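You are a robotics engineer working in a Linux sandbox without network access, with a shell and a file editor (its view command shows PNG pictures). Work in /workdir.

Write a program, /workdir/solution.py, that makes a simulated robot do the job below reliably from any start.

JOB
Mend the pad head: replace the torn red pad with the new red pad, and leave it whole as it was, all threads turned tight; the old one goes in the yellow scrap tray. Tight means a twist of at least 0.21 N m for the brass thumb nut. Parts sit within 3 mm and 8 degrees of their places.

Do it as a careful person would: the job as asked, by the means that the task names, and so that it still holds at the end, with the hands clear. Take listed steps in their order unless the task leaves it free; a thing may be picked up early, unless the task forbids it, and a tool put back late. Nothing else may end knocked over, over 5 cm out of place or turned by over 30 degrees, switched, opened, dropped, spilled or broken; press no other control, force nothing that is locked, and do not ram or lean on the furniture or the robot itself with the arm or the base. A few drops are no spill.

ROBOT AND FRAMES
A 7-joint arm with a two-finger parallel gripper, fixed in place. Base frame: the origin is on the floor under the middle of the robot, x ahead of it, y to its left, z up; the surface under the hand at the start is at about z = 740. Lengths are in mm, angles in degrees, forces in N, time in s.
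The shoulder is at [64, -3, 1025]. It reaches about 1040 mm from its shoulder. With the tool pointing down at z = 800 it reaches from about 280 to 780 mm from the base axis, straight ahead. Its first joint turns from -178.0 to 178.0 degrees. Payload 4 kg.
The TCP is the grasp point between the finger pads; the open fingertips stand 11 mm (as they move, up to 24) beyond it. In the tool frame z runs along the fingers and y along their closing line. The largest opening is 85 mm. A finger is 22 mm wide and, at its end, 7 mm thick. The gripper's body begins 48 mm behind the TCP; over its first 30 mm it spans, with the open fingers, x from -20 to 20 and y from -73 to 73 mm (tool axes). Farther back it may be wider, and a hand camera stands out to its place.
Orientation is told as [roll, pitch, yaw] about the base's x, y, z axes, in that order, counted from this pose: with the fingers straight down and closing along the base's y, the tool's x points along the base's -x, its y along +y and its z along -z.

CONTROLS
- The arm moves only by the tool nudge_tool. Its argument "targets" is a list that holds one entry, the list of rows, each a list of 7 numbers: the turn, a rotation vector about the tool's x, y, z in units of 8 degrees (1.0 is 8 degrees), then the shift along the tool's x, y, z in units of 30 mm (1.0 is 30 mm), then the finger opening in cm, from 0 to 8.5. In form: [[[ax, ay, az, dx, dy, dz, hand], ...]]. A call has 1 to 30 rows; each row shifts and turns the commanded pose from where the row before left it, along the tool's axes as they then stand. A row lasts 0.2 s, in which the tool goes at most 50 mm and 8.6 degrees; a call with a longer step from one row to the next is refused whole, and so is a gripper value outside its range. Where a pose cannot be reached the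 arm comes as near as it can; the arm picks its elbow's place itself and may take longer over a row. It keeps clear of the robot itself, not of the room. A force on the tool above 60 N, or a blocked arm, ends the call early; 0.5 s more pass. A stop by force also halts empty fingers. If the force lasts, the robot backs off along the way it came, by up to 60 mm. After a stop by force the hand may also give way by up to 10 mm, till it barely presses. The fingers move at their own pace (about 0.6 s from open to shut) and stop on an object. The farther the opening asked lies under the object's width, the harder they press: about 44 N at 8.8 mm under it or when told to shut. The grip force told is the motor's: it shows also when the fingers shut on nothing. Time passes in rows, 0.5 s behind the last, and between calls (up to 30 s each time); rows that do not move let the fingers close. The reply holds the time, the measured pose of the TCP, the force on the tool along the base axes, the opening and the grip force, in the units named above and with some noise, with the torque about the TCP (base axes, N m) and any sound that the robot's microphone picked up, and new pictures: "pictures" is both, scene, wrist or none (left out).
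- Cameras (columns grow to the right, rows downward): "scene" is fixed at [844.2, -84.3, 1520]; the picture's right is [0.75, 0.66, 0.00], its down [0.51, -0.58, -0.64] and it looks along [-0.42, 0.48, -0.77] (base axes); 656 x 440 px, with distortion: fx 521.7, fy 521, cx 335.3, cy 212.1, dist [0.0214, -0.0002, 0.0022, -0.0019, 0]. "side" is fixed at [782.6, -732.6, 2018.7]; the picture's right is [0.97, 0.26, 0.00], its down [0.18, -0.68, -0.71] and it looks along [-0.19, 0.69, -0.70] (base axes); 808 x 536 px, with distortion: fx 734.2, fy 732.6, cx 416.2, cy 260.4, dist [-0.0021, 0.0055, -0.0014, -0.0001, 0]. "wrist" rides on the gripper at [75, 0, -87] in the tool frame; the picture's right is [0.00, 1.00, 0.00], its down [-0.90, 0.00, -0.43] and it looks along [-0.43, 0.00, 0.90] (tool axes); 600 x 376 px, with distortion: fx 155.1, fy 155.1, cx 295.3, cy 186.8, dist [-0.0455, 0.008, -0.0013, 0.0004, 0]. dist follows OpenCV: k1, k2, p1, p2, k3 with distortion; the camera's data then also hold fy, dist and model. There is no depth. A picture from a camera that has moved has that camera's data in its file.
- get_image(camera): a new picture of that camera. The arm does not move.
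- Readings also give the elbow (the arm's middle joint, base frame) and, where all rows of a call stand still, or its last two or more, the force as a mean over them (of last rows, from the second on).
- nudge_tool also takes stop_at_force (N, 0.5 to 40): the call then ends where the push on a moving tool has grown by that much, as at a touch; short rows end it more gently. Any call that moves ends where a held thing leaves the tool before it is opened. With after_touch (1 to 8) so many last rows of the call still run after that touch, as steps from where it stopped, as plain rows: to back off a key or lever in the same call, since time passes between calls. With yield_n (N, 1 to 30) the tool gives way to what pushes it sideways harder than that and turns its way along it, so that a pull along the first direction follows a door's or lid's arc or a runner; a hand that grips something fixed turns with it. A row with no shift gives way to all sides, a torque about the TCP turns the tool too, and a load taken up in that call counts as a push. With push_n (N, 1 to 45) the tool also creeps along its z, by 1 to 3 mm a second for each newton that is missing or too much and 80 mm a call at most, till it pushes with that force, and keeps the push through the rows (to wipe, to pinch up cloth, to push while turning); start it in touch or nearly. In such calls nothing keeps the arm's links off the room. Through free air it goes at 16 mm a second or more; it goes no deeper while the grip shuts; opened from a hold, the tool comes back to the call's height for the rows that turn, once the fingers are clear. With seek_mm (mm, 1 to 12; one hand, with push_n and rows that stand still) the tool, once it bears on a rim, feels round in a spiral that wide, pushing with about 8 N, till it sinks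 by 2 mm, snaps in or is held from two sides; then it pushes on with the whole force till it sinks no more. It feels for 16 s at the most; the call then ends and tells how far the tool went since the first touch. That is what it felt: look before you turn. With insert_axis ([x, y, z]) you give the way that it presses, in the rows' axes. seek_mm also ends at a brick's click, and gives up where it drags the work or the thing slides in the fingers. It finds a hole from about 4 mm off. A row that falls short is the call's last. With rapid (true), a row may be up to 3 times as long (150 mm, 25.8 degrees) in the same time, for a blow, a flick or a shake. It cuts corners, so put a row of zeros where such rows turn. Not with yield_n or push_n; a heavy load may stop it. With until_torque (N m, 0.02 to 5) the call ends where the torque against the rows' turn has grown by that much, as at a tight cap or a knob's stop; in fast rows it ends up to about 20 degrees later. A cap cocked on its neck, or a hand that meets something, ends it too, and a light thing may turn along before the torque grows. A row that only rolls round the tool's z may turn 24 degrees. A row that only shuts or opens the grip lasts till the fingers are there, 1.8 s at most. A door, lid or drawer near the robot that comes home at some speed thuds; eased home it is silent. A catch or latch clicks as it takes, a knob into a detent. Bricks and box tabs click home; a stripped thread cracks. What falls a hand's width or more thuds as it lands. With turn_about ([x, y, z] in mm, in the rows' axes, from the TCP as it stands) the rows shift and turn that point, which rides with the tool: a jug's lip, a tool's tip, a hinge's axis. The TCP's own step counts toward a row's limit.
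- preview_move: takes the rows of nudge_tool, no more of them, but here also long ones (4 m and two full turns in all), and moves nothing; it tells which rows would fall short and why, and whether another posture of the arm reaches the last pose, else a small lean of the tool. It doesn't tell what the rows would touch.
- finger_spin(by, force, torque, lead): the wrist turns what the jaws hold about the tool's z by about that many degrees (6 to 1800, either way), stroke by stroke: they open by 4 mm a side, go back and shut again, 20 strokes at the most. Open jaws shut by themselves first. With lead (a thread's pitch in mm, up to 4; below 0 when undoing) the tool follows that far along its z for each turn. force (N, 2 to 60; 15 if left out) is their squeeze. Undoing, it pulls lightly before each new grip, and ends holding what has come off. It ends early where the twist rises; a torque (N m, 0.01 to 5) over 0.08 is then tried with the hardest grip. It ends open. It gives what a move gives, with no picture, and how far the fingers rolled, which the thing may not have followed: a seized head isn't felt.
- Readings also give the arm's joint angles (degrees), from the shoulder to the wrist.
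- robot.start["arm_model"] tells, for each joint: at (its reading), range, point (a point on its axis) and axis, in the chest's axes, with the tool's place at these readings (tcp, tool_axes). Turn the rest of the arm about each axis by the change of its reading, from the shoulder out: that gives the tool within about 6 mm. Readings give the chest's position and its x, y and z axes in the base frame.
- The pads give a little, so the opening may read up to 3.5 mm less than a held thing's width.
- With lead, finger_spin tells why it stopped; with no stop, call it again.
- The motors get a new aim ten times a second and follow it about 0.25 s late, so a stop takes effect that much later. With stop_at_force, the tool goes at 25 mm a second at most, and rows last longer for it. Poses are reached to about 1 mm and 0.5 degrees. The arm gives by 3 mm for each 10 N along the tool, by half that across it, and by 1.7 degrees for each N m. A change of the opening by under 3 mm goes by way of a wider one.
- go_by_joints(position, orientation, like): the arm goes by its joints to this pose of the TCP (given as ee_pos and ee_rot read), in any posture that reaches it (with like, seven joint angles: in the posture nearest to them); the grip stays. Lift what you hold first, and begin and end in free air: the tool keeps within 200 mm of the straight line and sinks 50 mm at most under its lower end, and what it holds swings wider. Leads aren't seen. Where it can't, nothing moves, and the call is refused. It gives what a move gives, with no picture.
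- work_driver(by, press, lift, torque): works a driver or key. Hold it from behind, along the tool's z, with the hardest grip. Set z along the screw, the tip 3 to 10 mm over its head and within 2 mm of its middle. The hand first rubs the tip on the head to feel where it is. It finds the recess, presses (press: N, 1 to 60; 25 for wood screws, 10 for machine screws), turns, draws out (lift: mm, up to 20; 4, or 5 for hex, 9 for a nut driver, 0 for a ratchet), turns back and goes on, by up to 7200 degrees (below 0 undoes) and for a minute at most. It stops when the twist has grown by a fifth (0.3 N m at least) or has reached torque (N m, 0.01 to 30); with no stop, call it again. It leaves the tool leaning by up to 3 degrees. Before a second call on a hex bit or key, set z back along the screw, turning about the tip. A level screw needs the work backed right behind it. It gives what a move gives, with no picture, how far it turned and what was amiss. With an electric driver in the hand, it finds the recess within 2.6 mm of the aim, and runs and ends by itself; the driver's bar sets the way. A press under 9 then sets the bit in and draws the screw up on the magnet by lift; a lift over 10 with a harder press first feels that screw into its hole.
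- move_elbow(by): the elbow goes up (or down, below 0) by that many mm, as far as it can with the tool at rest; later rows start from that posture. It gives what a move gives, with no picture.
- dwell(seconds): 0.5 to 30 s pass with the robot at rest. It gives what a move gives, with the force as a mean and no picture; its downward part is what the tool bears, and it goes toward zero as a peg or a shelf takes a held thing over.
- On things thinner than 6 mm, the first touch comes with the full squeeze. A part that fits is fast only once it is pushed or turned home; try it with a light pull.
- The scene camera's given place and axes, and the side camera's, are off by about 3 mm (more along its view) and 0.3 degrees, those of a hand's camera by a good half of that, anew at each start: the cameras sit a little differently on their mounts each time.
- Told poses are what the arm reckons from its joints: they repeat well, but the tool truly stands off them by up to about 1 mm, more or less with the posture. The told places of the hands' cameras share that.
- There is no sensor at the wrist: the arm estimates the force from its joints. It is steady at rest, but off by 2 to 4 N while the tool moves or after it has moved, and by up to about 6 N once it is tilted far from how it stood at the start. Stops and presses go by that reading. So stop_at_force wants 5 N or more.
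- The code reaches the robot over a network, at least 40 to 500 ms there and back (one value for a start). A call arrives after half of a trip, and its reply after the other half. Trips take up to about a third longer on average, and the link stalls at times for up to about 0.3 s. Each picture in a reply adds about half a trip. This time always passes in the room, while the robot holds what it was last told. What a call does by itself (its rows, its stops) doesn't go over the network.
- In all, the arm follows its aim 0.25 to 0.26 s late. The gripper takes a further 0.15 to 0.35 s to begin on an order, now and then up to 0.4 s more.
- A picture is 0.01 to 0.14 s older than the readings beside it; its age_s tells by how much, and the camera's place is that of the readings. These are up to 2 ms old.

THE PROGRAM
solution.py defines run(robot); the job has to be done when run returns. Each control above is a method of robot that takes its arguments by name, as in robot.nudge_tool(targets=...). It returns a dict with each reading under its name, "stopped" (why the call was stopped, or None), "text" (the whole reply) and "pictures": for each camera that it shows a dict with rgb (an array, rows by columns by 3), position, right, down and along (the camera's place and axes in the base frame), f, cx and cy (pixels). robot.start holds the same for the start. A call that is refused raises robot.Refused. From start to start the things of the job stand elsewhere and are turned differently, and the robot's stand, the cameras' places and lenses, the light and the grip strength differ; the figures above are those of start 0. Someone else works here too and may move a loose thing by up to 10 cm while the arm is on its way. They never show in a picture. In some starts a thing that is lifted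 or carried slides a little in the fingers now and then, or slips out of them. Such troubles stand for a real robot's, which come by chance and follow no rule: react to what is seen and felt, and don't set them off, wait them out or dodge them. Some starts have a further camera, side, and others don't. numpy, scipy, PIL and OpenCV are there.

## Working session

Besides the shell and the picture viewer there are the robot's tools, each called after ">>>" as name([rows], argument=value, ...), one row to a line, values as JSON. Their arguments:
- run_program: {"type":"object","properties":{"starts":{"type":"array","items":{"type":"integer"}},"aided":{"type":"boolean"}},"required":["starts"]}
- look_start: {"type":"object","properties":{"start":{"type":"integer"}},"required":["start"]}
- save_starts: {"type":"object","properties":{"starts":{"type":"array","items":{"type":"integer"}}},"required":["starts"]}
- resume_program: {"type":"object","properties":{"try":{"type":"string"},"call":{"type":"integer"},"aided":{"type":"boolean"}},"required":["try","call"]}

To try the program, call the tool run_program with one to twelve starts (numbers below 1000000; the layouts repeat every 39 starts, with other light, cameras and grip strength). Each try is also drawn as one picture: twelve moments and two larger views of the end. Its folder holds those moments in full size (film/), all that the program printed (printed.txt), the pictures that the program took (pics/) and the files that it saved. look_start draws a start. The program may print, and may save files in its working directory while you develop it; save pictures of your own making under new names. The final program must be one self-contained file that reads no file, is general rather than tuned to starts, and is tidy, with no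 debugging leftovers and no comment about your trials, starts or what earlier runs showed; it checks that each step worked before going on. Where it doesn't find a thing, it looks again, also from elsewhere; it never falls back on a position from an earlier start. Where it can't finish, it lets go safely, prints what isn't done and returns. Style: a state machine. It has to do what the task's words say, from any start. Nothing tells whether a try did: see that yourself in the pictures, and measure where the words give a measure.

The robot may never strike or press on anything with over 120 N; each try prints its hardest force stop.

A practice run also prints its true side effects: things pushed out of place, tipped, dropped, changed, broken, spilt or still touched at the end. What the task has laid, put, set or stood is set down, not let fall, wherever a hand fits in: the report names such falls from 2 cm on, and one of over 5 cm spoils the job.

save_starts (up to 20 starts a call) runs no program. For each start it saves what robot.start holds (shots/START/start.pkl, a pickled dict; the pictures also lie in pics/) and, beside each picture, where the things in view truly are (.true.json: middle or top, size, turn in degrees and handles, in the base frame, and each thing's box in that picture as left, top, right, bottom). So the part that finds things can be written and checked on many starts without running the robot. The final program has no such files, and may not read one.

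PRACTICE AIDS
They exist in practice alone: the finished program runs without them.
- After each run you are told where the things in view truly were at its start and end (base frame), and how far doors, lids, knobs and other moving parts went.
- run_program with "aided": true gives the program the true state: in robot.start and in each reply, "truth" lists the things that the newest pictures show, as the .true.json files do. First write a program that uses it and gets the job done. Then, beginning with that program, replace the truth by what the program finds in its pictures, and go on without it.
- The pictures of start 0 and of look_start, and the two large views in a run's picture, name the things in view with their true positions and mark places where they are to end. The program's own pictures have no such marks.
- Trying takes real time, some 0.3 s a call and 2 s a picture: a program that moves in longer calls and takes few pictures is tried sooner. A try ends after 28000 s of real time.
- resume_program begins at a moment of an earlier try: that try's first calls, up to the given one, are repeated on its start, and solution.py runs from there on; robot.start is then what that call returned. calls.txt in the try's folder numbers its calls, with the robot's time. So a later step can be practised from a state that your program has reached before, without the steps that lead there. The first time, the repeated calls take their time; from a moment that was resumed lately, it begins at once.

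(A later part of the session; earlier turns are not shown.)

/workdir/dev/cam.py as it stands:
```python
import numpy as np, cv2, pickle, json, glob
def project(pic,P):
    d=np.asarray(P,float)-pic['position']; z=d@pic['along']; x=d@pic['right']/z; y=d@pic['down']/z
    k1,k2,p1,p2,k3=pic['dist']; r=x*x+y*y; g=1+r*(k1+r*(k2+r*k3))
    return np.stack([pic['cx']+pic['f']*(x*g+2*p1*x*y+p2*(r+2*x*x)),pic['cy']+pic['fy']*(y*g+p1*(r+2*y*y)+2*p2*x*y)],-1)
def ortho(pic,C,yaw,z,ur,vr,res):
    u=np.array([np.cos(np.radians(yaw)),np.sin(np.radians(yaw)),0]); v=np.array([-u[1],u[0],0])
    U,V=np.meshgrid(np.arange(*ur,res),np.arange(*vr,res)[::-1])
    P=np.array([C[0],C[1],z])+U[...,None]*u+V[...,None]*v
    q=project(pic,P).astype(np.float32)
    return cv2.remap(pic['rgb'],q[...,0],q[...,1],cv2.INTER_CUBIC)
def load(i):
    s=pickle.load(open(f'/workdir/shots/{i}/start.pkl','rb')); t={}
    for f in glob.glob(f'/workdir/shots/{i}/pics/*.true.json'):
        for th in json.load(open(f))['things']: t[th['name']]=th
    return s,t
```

View /workdir/pics/z.jpg

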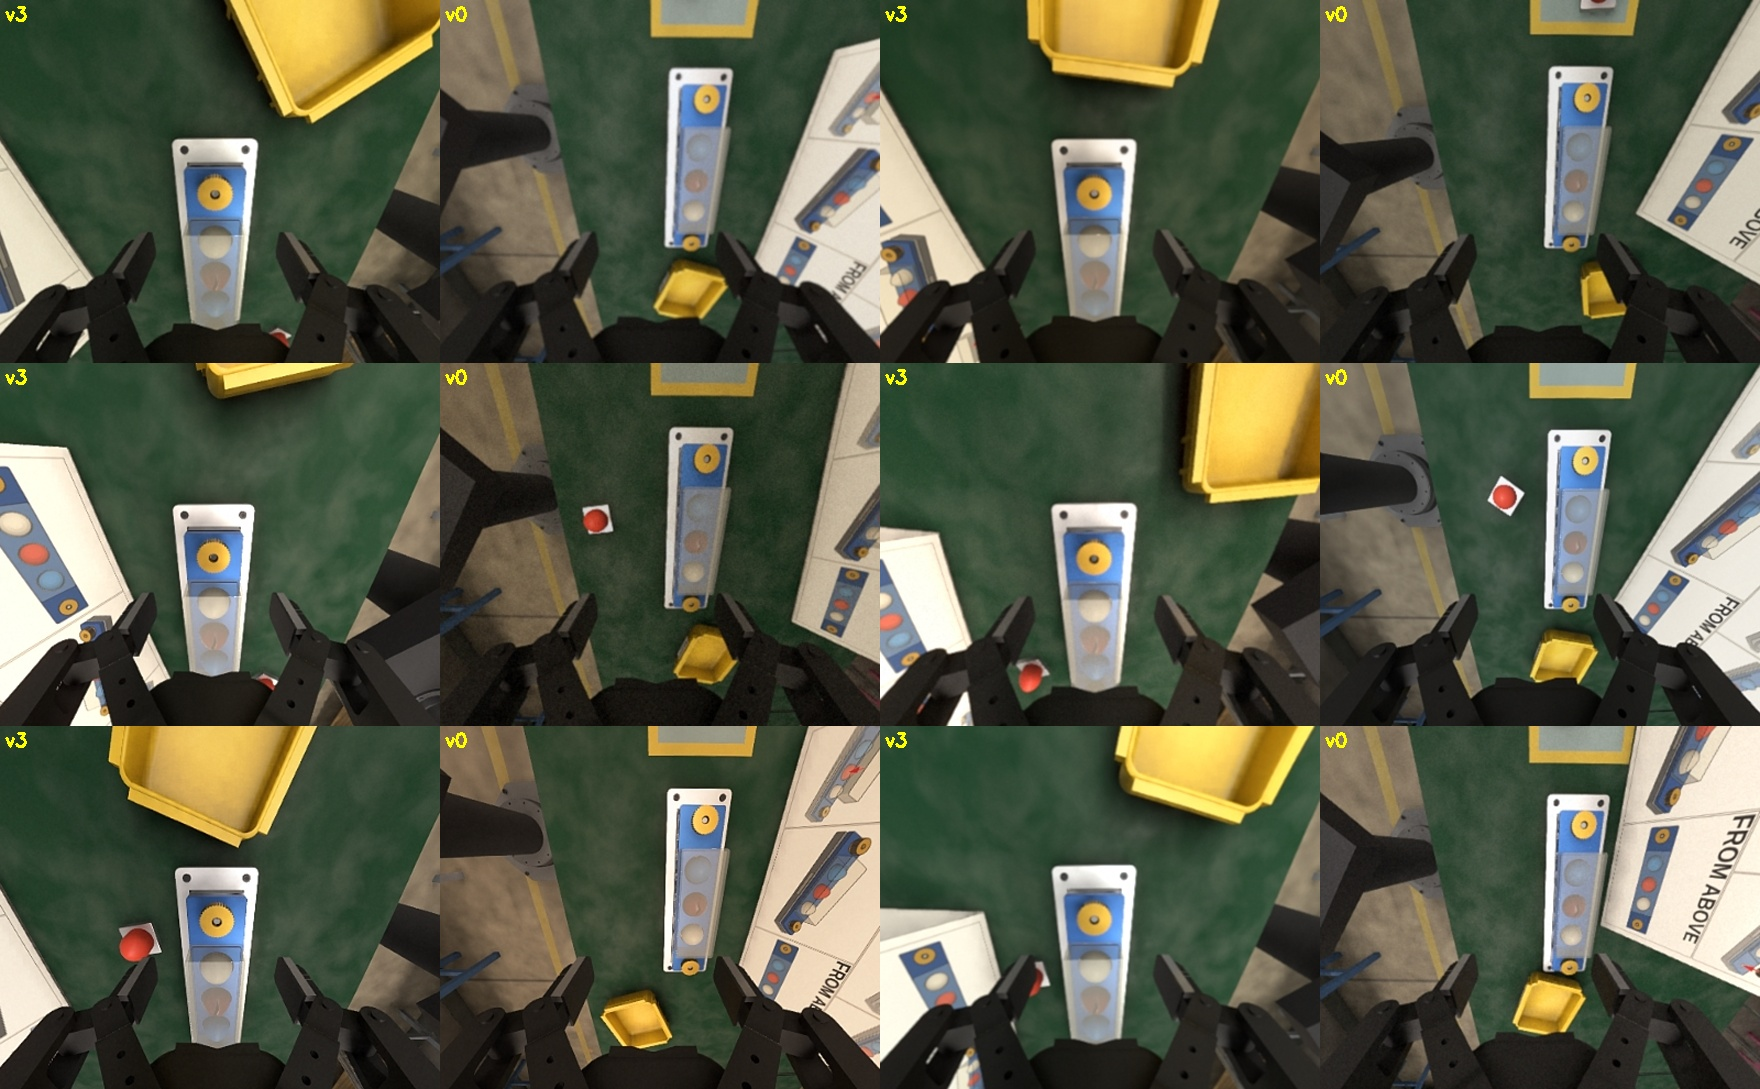

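```bash
cd /workdir; mkdir -p src; python3 - <<'E'
import sys; sys.path.insert(0,'dev')
from cam import *
rows=[]
for i in range(39):
    s,t=load(i); C=t['clamp plate']['centre']
    for c in ('scene','wrist','side'):
        p=s['pictures'][c]; im=p['rgb'].astype(float); r,g,b=im.transpose(2,0,1)
        m=(g>1.15*r)&(g>1.05*b)&(g>30)
        tab=np.median(im[m],0)
        mat=np.median(ortho(p,C,-45,740,(-290,-200),(-45,45),3).reshape(-1,3),0)
        rows.append([*tab,m.mean(),*mat])
rows=np.array(rows)
np.set_printoptions(precision=2,suppress=True)
q=[0,5,50,95,100]
print('table',np.percentile(rows[:,:4],q,axis=0).T)
print('r/g,b/g',np.percentile(rows[:,[0,2]]/rows[:,[1]],q,axis=0).T)
ok=rows[:,5]>1.5*rows[:,1]; R=rows[ok]
print('mat r/g b/g',np.percentile(R[:,[4,6]]/R[:,[5]],q,axis=0).T)
print('mat/table',np.percentile(R[:,[4,6]]/R[:,[5]]/(R[:,[0,2]]/R[:,[1]]),q,axis=0).T, np.percentile(R[:,5]/R[:,1],q))
E
python3 - <<'E'
import cv2,numpy as np,glob
fs=['runs/006_start0/film/'+f for f in sorted(__import__('os').listdir('runs/006_start0/film'))]
import pickle
a=pickle.load(open('runs/007_start9/s0.pkl','rb'))['rgb'][:,:,::-1]; b=pickle.load(open('runs/007_start1/s0.pkl','rb'))['rgb'][:,:,::-1]; c=pickle.load(open('runs/007_start8/s0.pkl','rb'))['rgb'][:,:,::-1]
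cv2.imwrite('pics/z.jpg',cv2.resize(np.hstack([a[:280,200:460],b[:280,150:410],c[:280,210:470]]),None,fx=1.8,fy=1.8,interpolation=cv2.INTER_CUBIC))
E
```

```text
table [[35.   40.   49.   61.2  69.  ]
 [52.   59.8  71.   86.   91.  ]
 [34.   41.   50.   62.   65.  ]
 [ 0.13  0.17  0.28  0.38  0.42]]
r/g,b/g [[0.61 0.64 0.7  0.75 0.78]
 [0.62 0.67 0.71 0.75 0.79]]
mat r/g b/g [[0.86 0.9  0.96 1.01 1.07]
 [0.84 0.88 0.92 0.97 1.02]]
mat/table [[1.3  1.32 1.37 1.43 1.46]
 [1.24 1.27 1.31 1.33 1.35]] [2.03 2.17 2.34 2.48 2.53]
```

View /workdir/pics/z.jpg

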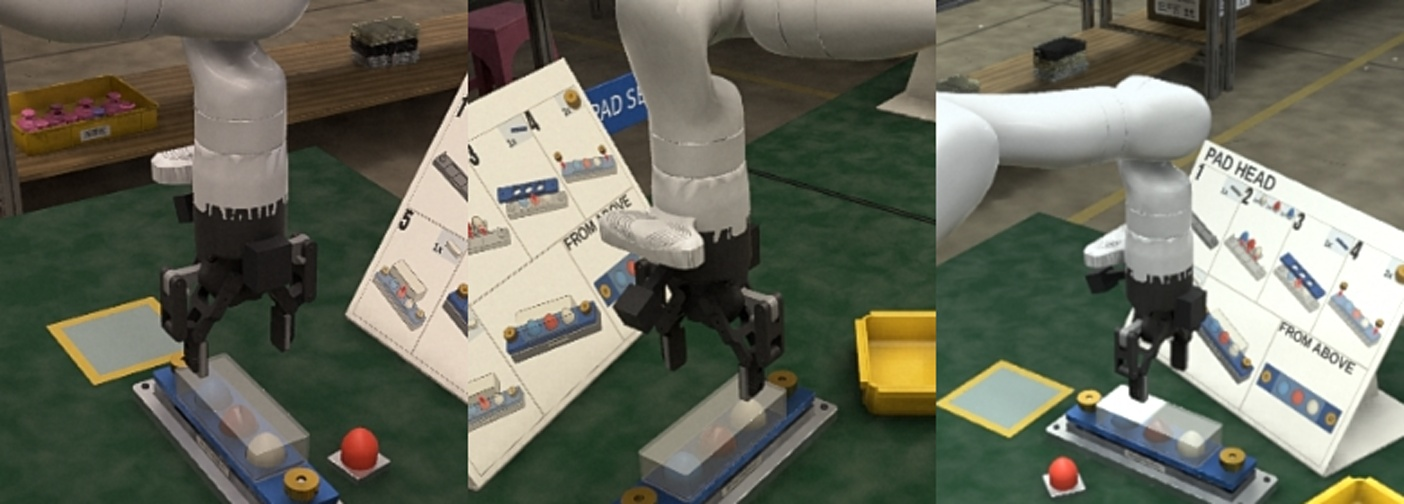

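```bash
cd /workdir && ls && cat dev/arm0.py && cat dev/cam.py && cat dev/mont.py && ls runs runs/007_start1
```

```text
dev
dump.py
dump.txt
dump2.py
pics
runs
shots
solution.py
src
start0
import numpy as np, pickle, json, cv2
from scipy.spatial.transform import Rotation
DOWN=np.diag([-1.,1,-1]); UP=np.array([0,0,1.])
def turn(yaw,pitch=0.0): return Rotation.from_euler('ZY',[yaw,pitch],degrees=True).as_matrix()
def wrap(a,period=360.0): return (a+period/2)%period-period/2
def bearing(v): return np.degrees(np.arctan2(v[1],v[0]))
STD=('time_s','ee_pos','ee_rot','ft_force','wrist_torque','width','grip_force','joint angles','elbow','chest position','chest axes','mean force')
class Arm:
    def __init__(s,robot):
        s.robot=robot; s.read(robot.start,'start'); s.aim=s.pos.copy(); s.aim_rot=s.rot.copy(); s.opening=85.
    def read(s,rep,tag):
        s.last=rep; s.pos=np.array(rep['ee_pos']); s.rot=Rotation.from_euler('xyz',rep['ee_rot'],degrees=True).as_matrix()
        ex=[l for l in rep['text'].split('\n') if not l.startswith('joints allow') and l.split(':')[0] not in STD]
        print(tag,'t',rep['time_s'],'p',rep['ee_pos'],'r',rep['ee_rot'],'F',rep.get('mean force',rep['ft_force']),'Tz',rep['wrist_torque'][2],'w',rep['width'],'g',rep['grip_force'],'j7',rep['joint angles'][6],' | '.join(ex)[:250])
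        return rep
    def send(s,poses,tag='',**kw):
        for k in range(0,len(poses),30):
            part=poses[k:k+30]; rows=[]; p,R=s.aim,s.aim_rot
            for q,S,w in part:
                T=(R@DOWN).T
                rows.append([float(x) for x in (*Rotation.from_matrix(T@S@DOWN).as_rotvec(degrees=True)/8,*(T@(q-p)/30),w/10)]); p,R=q,S
            rep=s.read(s.robot.nudge_tool(targets=[rows],**kw),tag)
            if rep['stopped'] or 'out of reach' in rep['text']:
                d=p-s.aim; 
                if "row's line" in rep['text'] and d@d>0: s.aim=s.aim+d*((s.pos-s.aim)@d)/(d@d)
                else: s.aim,s.aim_rot=s.pos.copy(),s.rot.copy()
                return rep
            s.aim,s.aim_rot,s.opening=p,R,w
        return rep
    def go(s,pos=None,yaw=None,w=None,step=35,still=0,tag='go',**kw):
        pos=s.aim if pos is None else np.array(pos,float); y0=bearing(s.aim_rot[:,0]); w=s.opening if w is None else w
        dy=0 if yaw is None else wrap(yaw-y0)
        j=s.last['joint angles'][6]+dy-wrap(bearing(pos)-bearing(s.aim))
        if abs(j)>185: dy-=360*np.sign(j)
        n=int(max(1,np.ceil(np.linalg.norm(pos-s.aim)/step),np.ceil(abs(dy)/8)))
        poses=[(s.aim+(pos-s.aim)*f,turn(y0+dy*f),w) for f in np.arange(1,n+1)/n]
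        return s.send(poses+poses[-1:]*still,tag,**kw)
    def snap(s,name,cam='wrist'):
        rep=s.robot.get_image(camera=cam); pic=dict(rep['pictures'][cam]); pic['tcp']=s.pos; pic['R']=s.rot; pic['truth']=rep.get('truth'); pic['width']=s.last['width']
        pickle.dump(pic,open(f'{name}.pkl','wb')); return rep
def truth(rep,name): return [t for t in rep['truth'] if t['name']==name]
import numpy as np, cv2, pickle, json, glob
def project(pic,P):
    d=np.asarray(P,float)-pic['position']; z=d@pic['along']; x=d@pic['right']/z; y=d@pic['down']/z
    k1,k2,p1,p2,k3=pic['dist']; r=x*x+y*y; g=1+r*(k1+r*(k2+r*k3))
    return np.stack([pic['cx']+pic['f']*(x*g+2*p1*x*y+p2*(r+2*x*x)),pic['cy']+pic['fy']*(y*g+p1*(r+2*y*y)+2*p2*x*y)],-1)
def ortho(pic,C,yaw,z,ur,vr,res):
    u=np.array([np.cos(np.radians(yaw)),np.sin(np.radians(yaw)),0]); v=np.array([-u[1],u[0],0])
    U,V=np.meshgrid(np.arange(*ur,res),np.arange(*vr,res)[::-1])
    P=np.array([C[0],C[1],z])+U[...,None]*u+V[...,None]*v
    q=project(pic,P).astype(np.float32)
    return cv2.remap(pic['rgb'],q[...,0],q[...,1],cv2.INTER_CUBIC)
def load(i):
    s=pickle.load(open(f'/workdir/shots/{i}/start.pkl','rb')); t={}
    for f in glob.glob(f'/workdir/shots/{i}/pics/*.true.json'):
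        for th in json.load(open(f))['things']: t[th['name']]=th
    return s,t
import sys,pickle,cv2,numpy as np
# usage: mont.py out scale cols x0 x1 y0 y1 files...
out,sc,cols=sys.argv[1],float(sys.argv[2]),int(sys.argv[3]); x0,x1,y0,y1=map(int,sys.argv[4:8])
ims=[]
for f in sys.argv[8:]:
    im=pickle.load(open(f,'rb'))['rgb'][:,:,::-1] if f.endswith('pkl') else cv2.imread(f)
    im=cv2.resize(im[y0:y1,x0:x1],None,fx=sc,fy=sc,interpolation=cv2.INTER_CUBIC).copy()
    cv2.putText(im,f.split('/')[-1][:-4],(5,20),0,.6,(0,255,255),2); ims.append(im)
while len(ims)%cols: ims.append(ims[0]*0)
cv2.imwrite(out,np.vstack([np.hstack(ims[k:k+cols]) for k in range(0,len(ims),cols)]))
runs:
003_start0
004_start0
005_start0
006_start0
007_start1
007_start10
007_start11
007_start12
007_start2
007_start3
007_start4
007_start5
007_start6
007_start7
007_start8
007_start9
008_start0

runs/007_start1:
c0.pkl
c1.pkl
c2.pkl
c3.pkl
calls.txt
film
film.png
p00.pkl
p01.pkl
p02.pkl
p10.pkl
p11.pkl
p12.pkl
pics
printed.txt
s0.pkl
s1.pkl
solution.py
v0.pkl
v1.pkl
v2.pkl
v3.pkl
v4.pkl
```

View /workdir/start0/pics/000_scene.png

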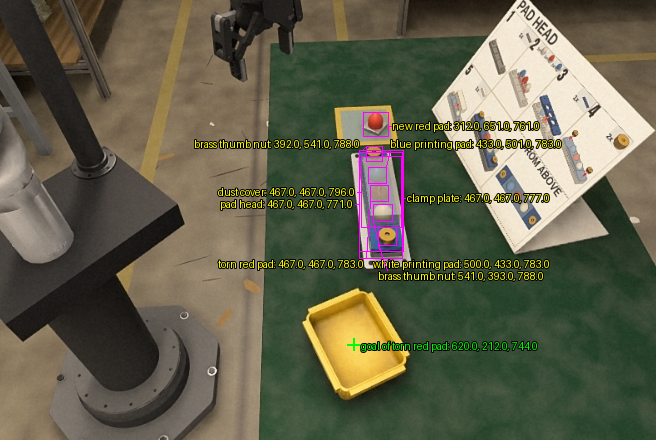

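```bash
cd /workdir && ls src pics | head -30; python3 dev/mont.py pics/m1.jpg 1.0 3 0 600 0 376 runs/007_start1/{v0,v1,v2,v3,v4,c0,c1,c2,p00,p01,p02,p11}.pkl; python3 -c "
import sys; sys.path.insert(0,'dev')
from cam import *
s,t=load(0)
for k,v in t.items(): print(k,{a:b for a,b in v.items() if a not in('name','box')})
print(s.keys()); print({k:v for k,v in s['pictures']['wrist'].items() if k!='rgb'})
print(s['arm_model'])
"
```

```text
pics:
m_scene_0.jpg
m_scene_12.jpg
m_scene_24.jpg
m_scene_36.jpg
m_wrist_0.jpg
m_wrist_12.jpg
m_wrist_24.jpg
m_wrist_36.jpg
z.jpg
z.png

src:
blue printing pad {'centre': [433.0, 501.0, 783.0], 'size': [42.0, 42.0, 43.0], 'yaw': -45.0, 'tilt': 0, 'foot_top_z': [762.0, 805.0]}
new red pad {'centre': [312.0, 651.0, 761.0], 'size': [42.0, 42.0, 43.0], 'yaw': -171.0, 'tilt': 0, 'foot_top_z': [740.0, 783.0]}
white printing pad {'centre': [500.0, 433.0, 783.0], 'size': [42.0, 42.0, 43.0], 'yaw': -45.0, 'tilt': 0, 'foot_top_z': [762.0, 805.0]}
clamp plate {'centre': [467.0, 467.0, 777.0], 'size': [246.0, 56.0, 12.0], 'yaw': -45.0, 'tilt': 0, 'foot_top_z': [771.0, 783.0]}
dust cover {'centre': [467.0, 467.0, 796.0], 'size': [150.0, 56.0, 32.0], 'yaw': -45.0, 'tilt': 0, 'foot_top_z': [780.0, 812.0]}
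brass thumb nut {'centre': [541.0, 393.0, 788.0], 'size': [30.0, 30.0, 16.0], 'yaw': -45.0, 'tilt': 0, 'foot_top_z': [780.0, 796.0]}
torn red pad {'centre': [467.0, 467.0, 783.0], 'size': [42.0, 42.0, 43.0], 'yaw': -45.0, 'tilt': 0, 'foot_top_z': [762.0, 805.0]}
yellow scrap tray {'top': [620.0, 212.0, 744.0], 'size': [124.0, 94.0], 'yaw': -23.0}
pad head {'centre': [467.0, 467.0, 771.0], 'size': [246.0, 56.0, 44.0], 'yaw': -45.0, 'tilt': 0, 'foot_top_z': [749.0, 793.0]}
dict_keys(['stopped', 'text', 'time_s', 'ee_pos', 'ee_rot', 'ft_force', 'wrist_torque', 'width', 'grip_force', 'joint angles', 'elbow', 'chest position', 'chest axes', 'pictures', 'arm_model'])
{'position': array([ 247.8,  343.2, 1165.5]), 'right': array([-1.6e-03,  1.0e+00, -2.0e-04]), 'down': array([0.902 , 0.0014, 0.4317]), 'along': array([ 4.317e-01,  6.000e-04, -9.020e-01]), 'f': 155.1, 'cx': 295.3, 'cy': 186.8, 'fy': 155.1, 'dist': array([-0.0455,  0.008 , -0.0013,  0.0004,  0.    ]), 'model': 'radial', 'age_s': 0.024}
{'at': [52.26, 16.74, -0.03, 80.57, 0.0, 82.68, 127.73], 'range': [[-175.0, 175.0], [-126.0, 126.0], [-175.0, 175.0], [2.0, 145.0], [-175.0, 175.0], [-117.0, 117.0], [-175.0, 175.0]], 'point': [[60.0, 0.0, -128.4], [64.2, -3.3, 0.0], [106.4, 40.7, 201.5], [138.4, 92.6, 402.9], [259.8, 260.0, 376.4], [324.0, 343.2, 362.9], [323.8, 343.4, 195.5]], 'axis': [[0.0, 0.0, 1.0], [-0.7908, 0.6121, 0.0], [-0.1763, -0.2278, -0.9576], [-0.7911, 0.6117, 0.0002], [-0.6067, -0.7847, 0.1273], [-0.7911, 0.6117, 0.0001], [0.0, -0.0001, 1.0]], 'slides': [False, False, False, False, False, False, False], 'tcp': [323.8, 343.4, 53.4], 'tool_axes': [[-1.0, -0.0004, 0.0], [-0.0004, 1.0, 0.0001], [0.0, 0.0001, -1.0]]}
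```

View /workdir/pics/m1.jpg

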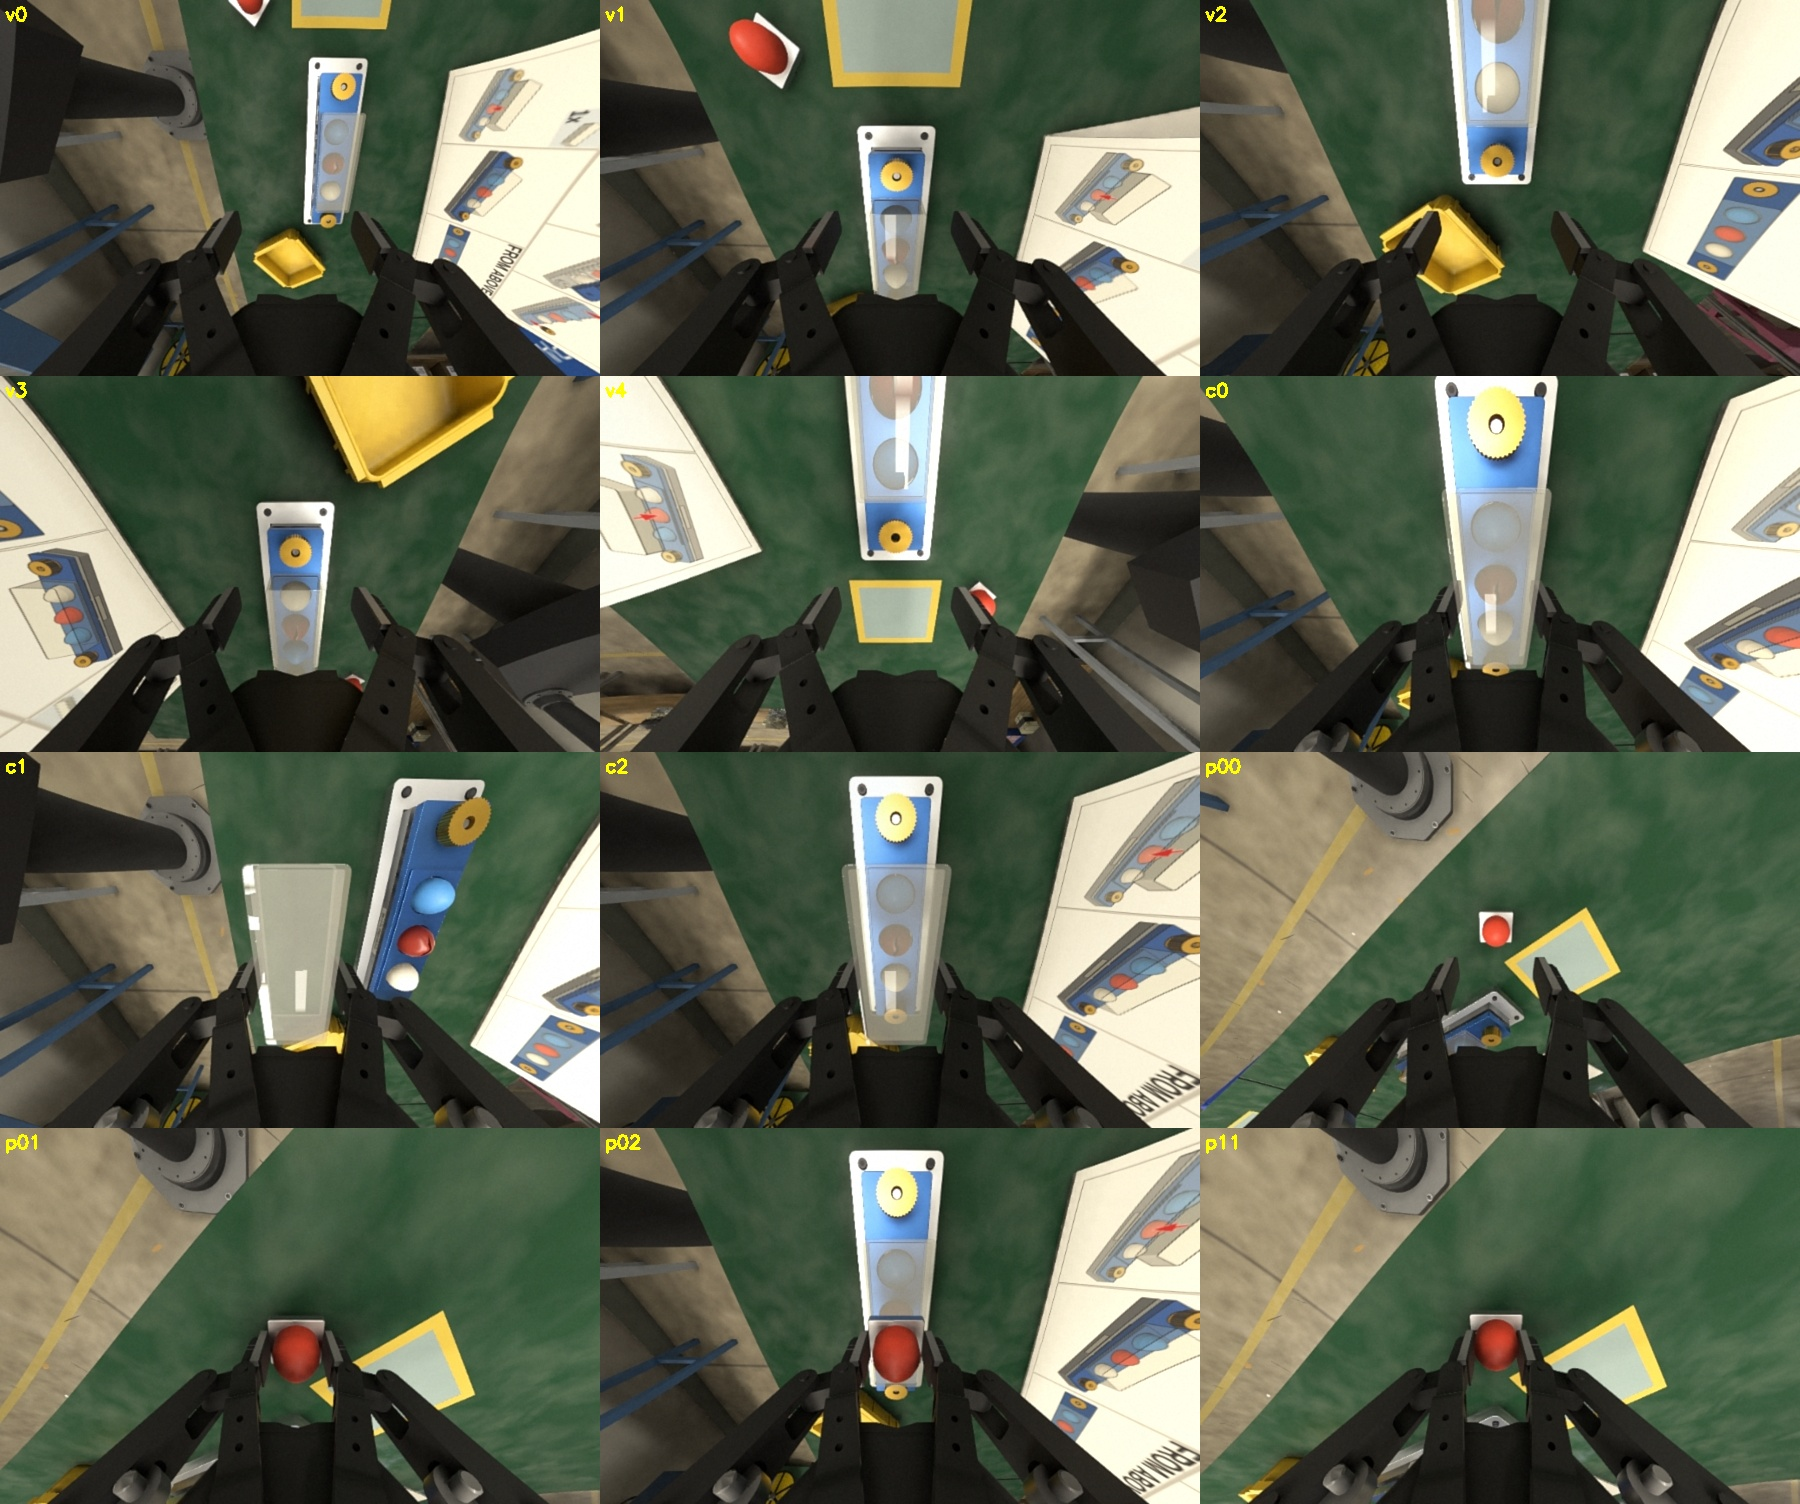

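```bash
cd /workdir && ls runs/006_start0 runs/008_start0 runs/005_start0; python3 dev/mont.py pics/m2.jpg 1.0 6 150 450 0 330 runs/006_start0/d{0..22}.pkl; cat dev/e4.py 2>/dev/null | head -80; ls dev
```

```text
runs/005_start0:
c3.pkl
calls.txt
cf.pkl
cg.pkl
film
film.png
pics
printed.txt
solution.py

runs/006_start0:
calls.txt
d0.pkl
d1.pkl
d10.pkl
d11.pkl
d12.pkl
d13.pkl
d14.pkl
d15.pkl
d16.pkl
d17.pkl
d18.pkl
d19.pkl
d2.pkl
d20.pkl
d21.pkl
d22.pkl
d3.pkl
d4.pkl
d5.pkl
d6.pkl
d7.pkl
d8.pkl
d9.pkl
film
film.png
pics
printed.txt
solution.py

runs/008_start0:
calls.txt
film
film.png
log.txt
n0.pkl
n1.pkl
n2.pkl
n3.pkl
n4.pkl
n5.pkl
pics
printed.txt
solution.py
def run(robot):
    a=Arm(robot); a.w=26
    a.go(H(-105,0,845),down(-45)); a.snap('d0')
    a.go(H(-60,-20,845)); a.snap('d1')
    a.go(H(-105,-100,845)); a.go(H(150,-190,790)); a.snap('d2')
    a.go(H(150,-190,772)); a.go(H(150,-190,760),step=2,stop_at_force=5); a.go(w=45,still=2); a.go(H(150,-190,800)); show(a.snap('d3'),'nut')
    a.go(H(150,-190,850)); a.go(H(105,0,850),down(-90)); a.go(H(105,0,807),w=40,still=1)
    do(a,roll(160,0,40),'back')
    for k in range(10):
        w=20 if k==0 else 26
        do(a,hold(w)+roll(-280,-0.97,w),'undo')
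        if k>=6:
            z=a.mp[2]
            do(a,[[0,0,0,0,0,-2/30,w/10]],'pull')
            if a.mp[2]>z+1: break
            do(a,[[0,0,0,0,0,2/30,w/10]],'ret')
        do(a,hold(38)+roll(280,0,38),'back')
    print('strokes',k+1); show(a.snap('d4'),'nut')
    a.go(a.p+10*Z,step=3); a.go(H(105,0,845),down(-45))
    a.go(H(80,-190,845)); a.go(H(80,-190,772)); a.go(H(80,-190,760),step=2,stop_at_force=5); a.go(w=45,still=2); a.go(H(80,-190,850))
    a.go(H(0,0,850),w=72); a.snap('d5')
    a.go(H(0,0,792),still=1); a.go(w=48,still=3); a.snap('d6')
    a.go(H(0,0,835),step=4,still=2); show(a.snap('d7'),'plate','pad')
    a.go(H(0,-105,835)); a.go(H(0,-105,770)); a.snap('d8'); a.go(H(0,-105,755),step=2,stop_at_force=5); a.go(w=72,still=2); a.go(H(0,-105,850)); show(a.snap('d9'),'plate')
    a.go(H(0,0,850),w=55); a.snap('d10')
    a.go(H(0,0,797),still=1); a.go(w=30,still=3); a.snap('d11')
    a.go(H(0,0,810),step=3); a.go(H(0,0,850),still=2); show(a.snap('d12'),'pad')
    a.go(H(60,0,850)); a.snap('d13')
    a.go([620,212,850]); a.snap('d14'); a.go([620,212,788]); a.go([620,212,770],step=2,stop_at_force=5); a.go(w=55,still=2); a.go([620,212,850],w=55); show(a.snap('d15'),'torn')
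    a.go(H(70,0,850),w=85); a.go(H(70,0,820)); a.snap('d16'); a.go(H(-60,0,820)); a.snap('d17'); a.go(H(0,0,820),down(35)); a.snap('d18');a.go(H(-105,0,810),down(35)); a.snap('d19')
    a.go(H(-105,0,850)); a.go([312,651,850],down(9),w=60); a.go([312,651,775],still=1); a.go(w=30,still=3); a.snap('d20'); a.go([312,651,850]); show(a.snap('d21'),'new')
    a.go(H(0,0,850),down(-45),still=2); show(a.snap('d22'),'new')
arm0.py
base.py
cam.py
e1.py
e2.py
e3.py
e4.py
e5.py
e6.py
mont.py
orth.py
```

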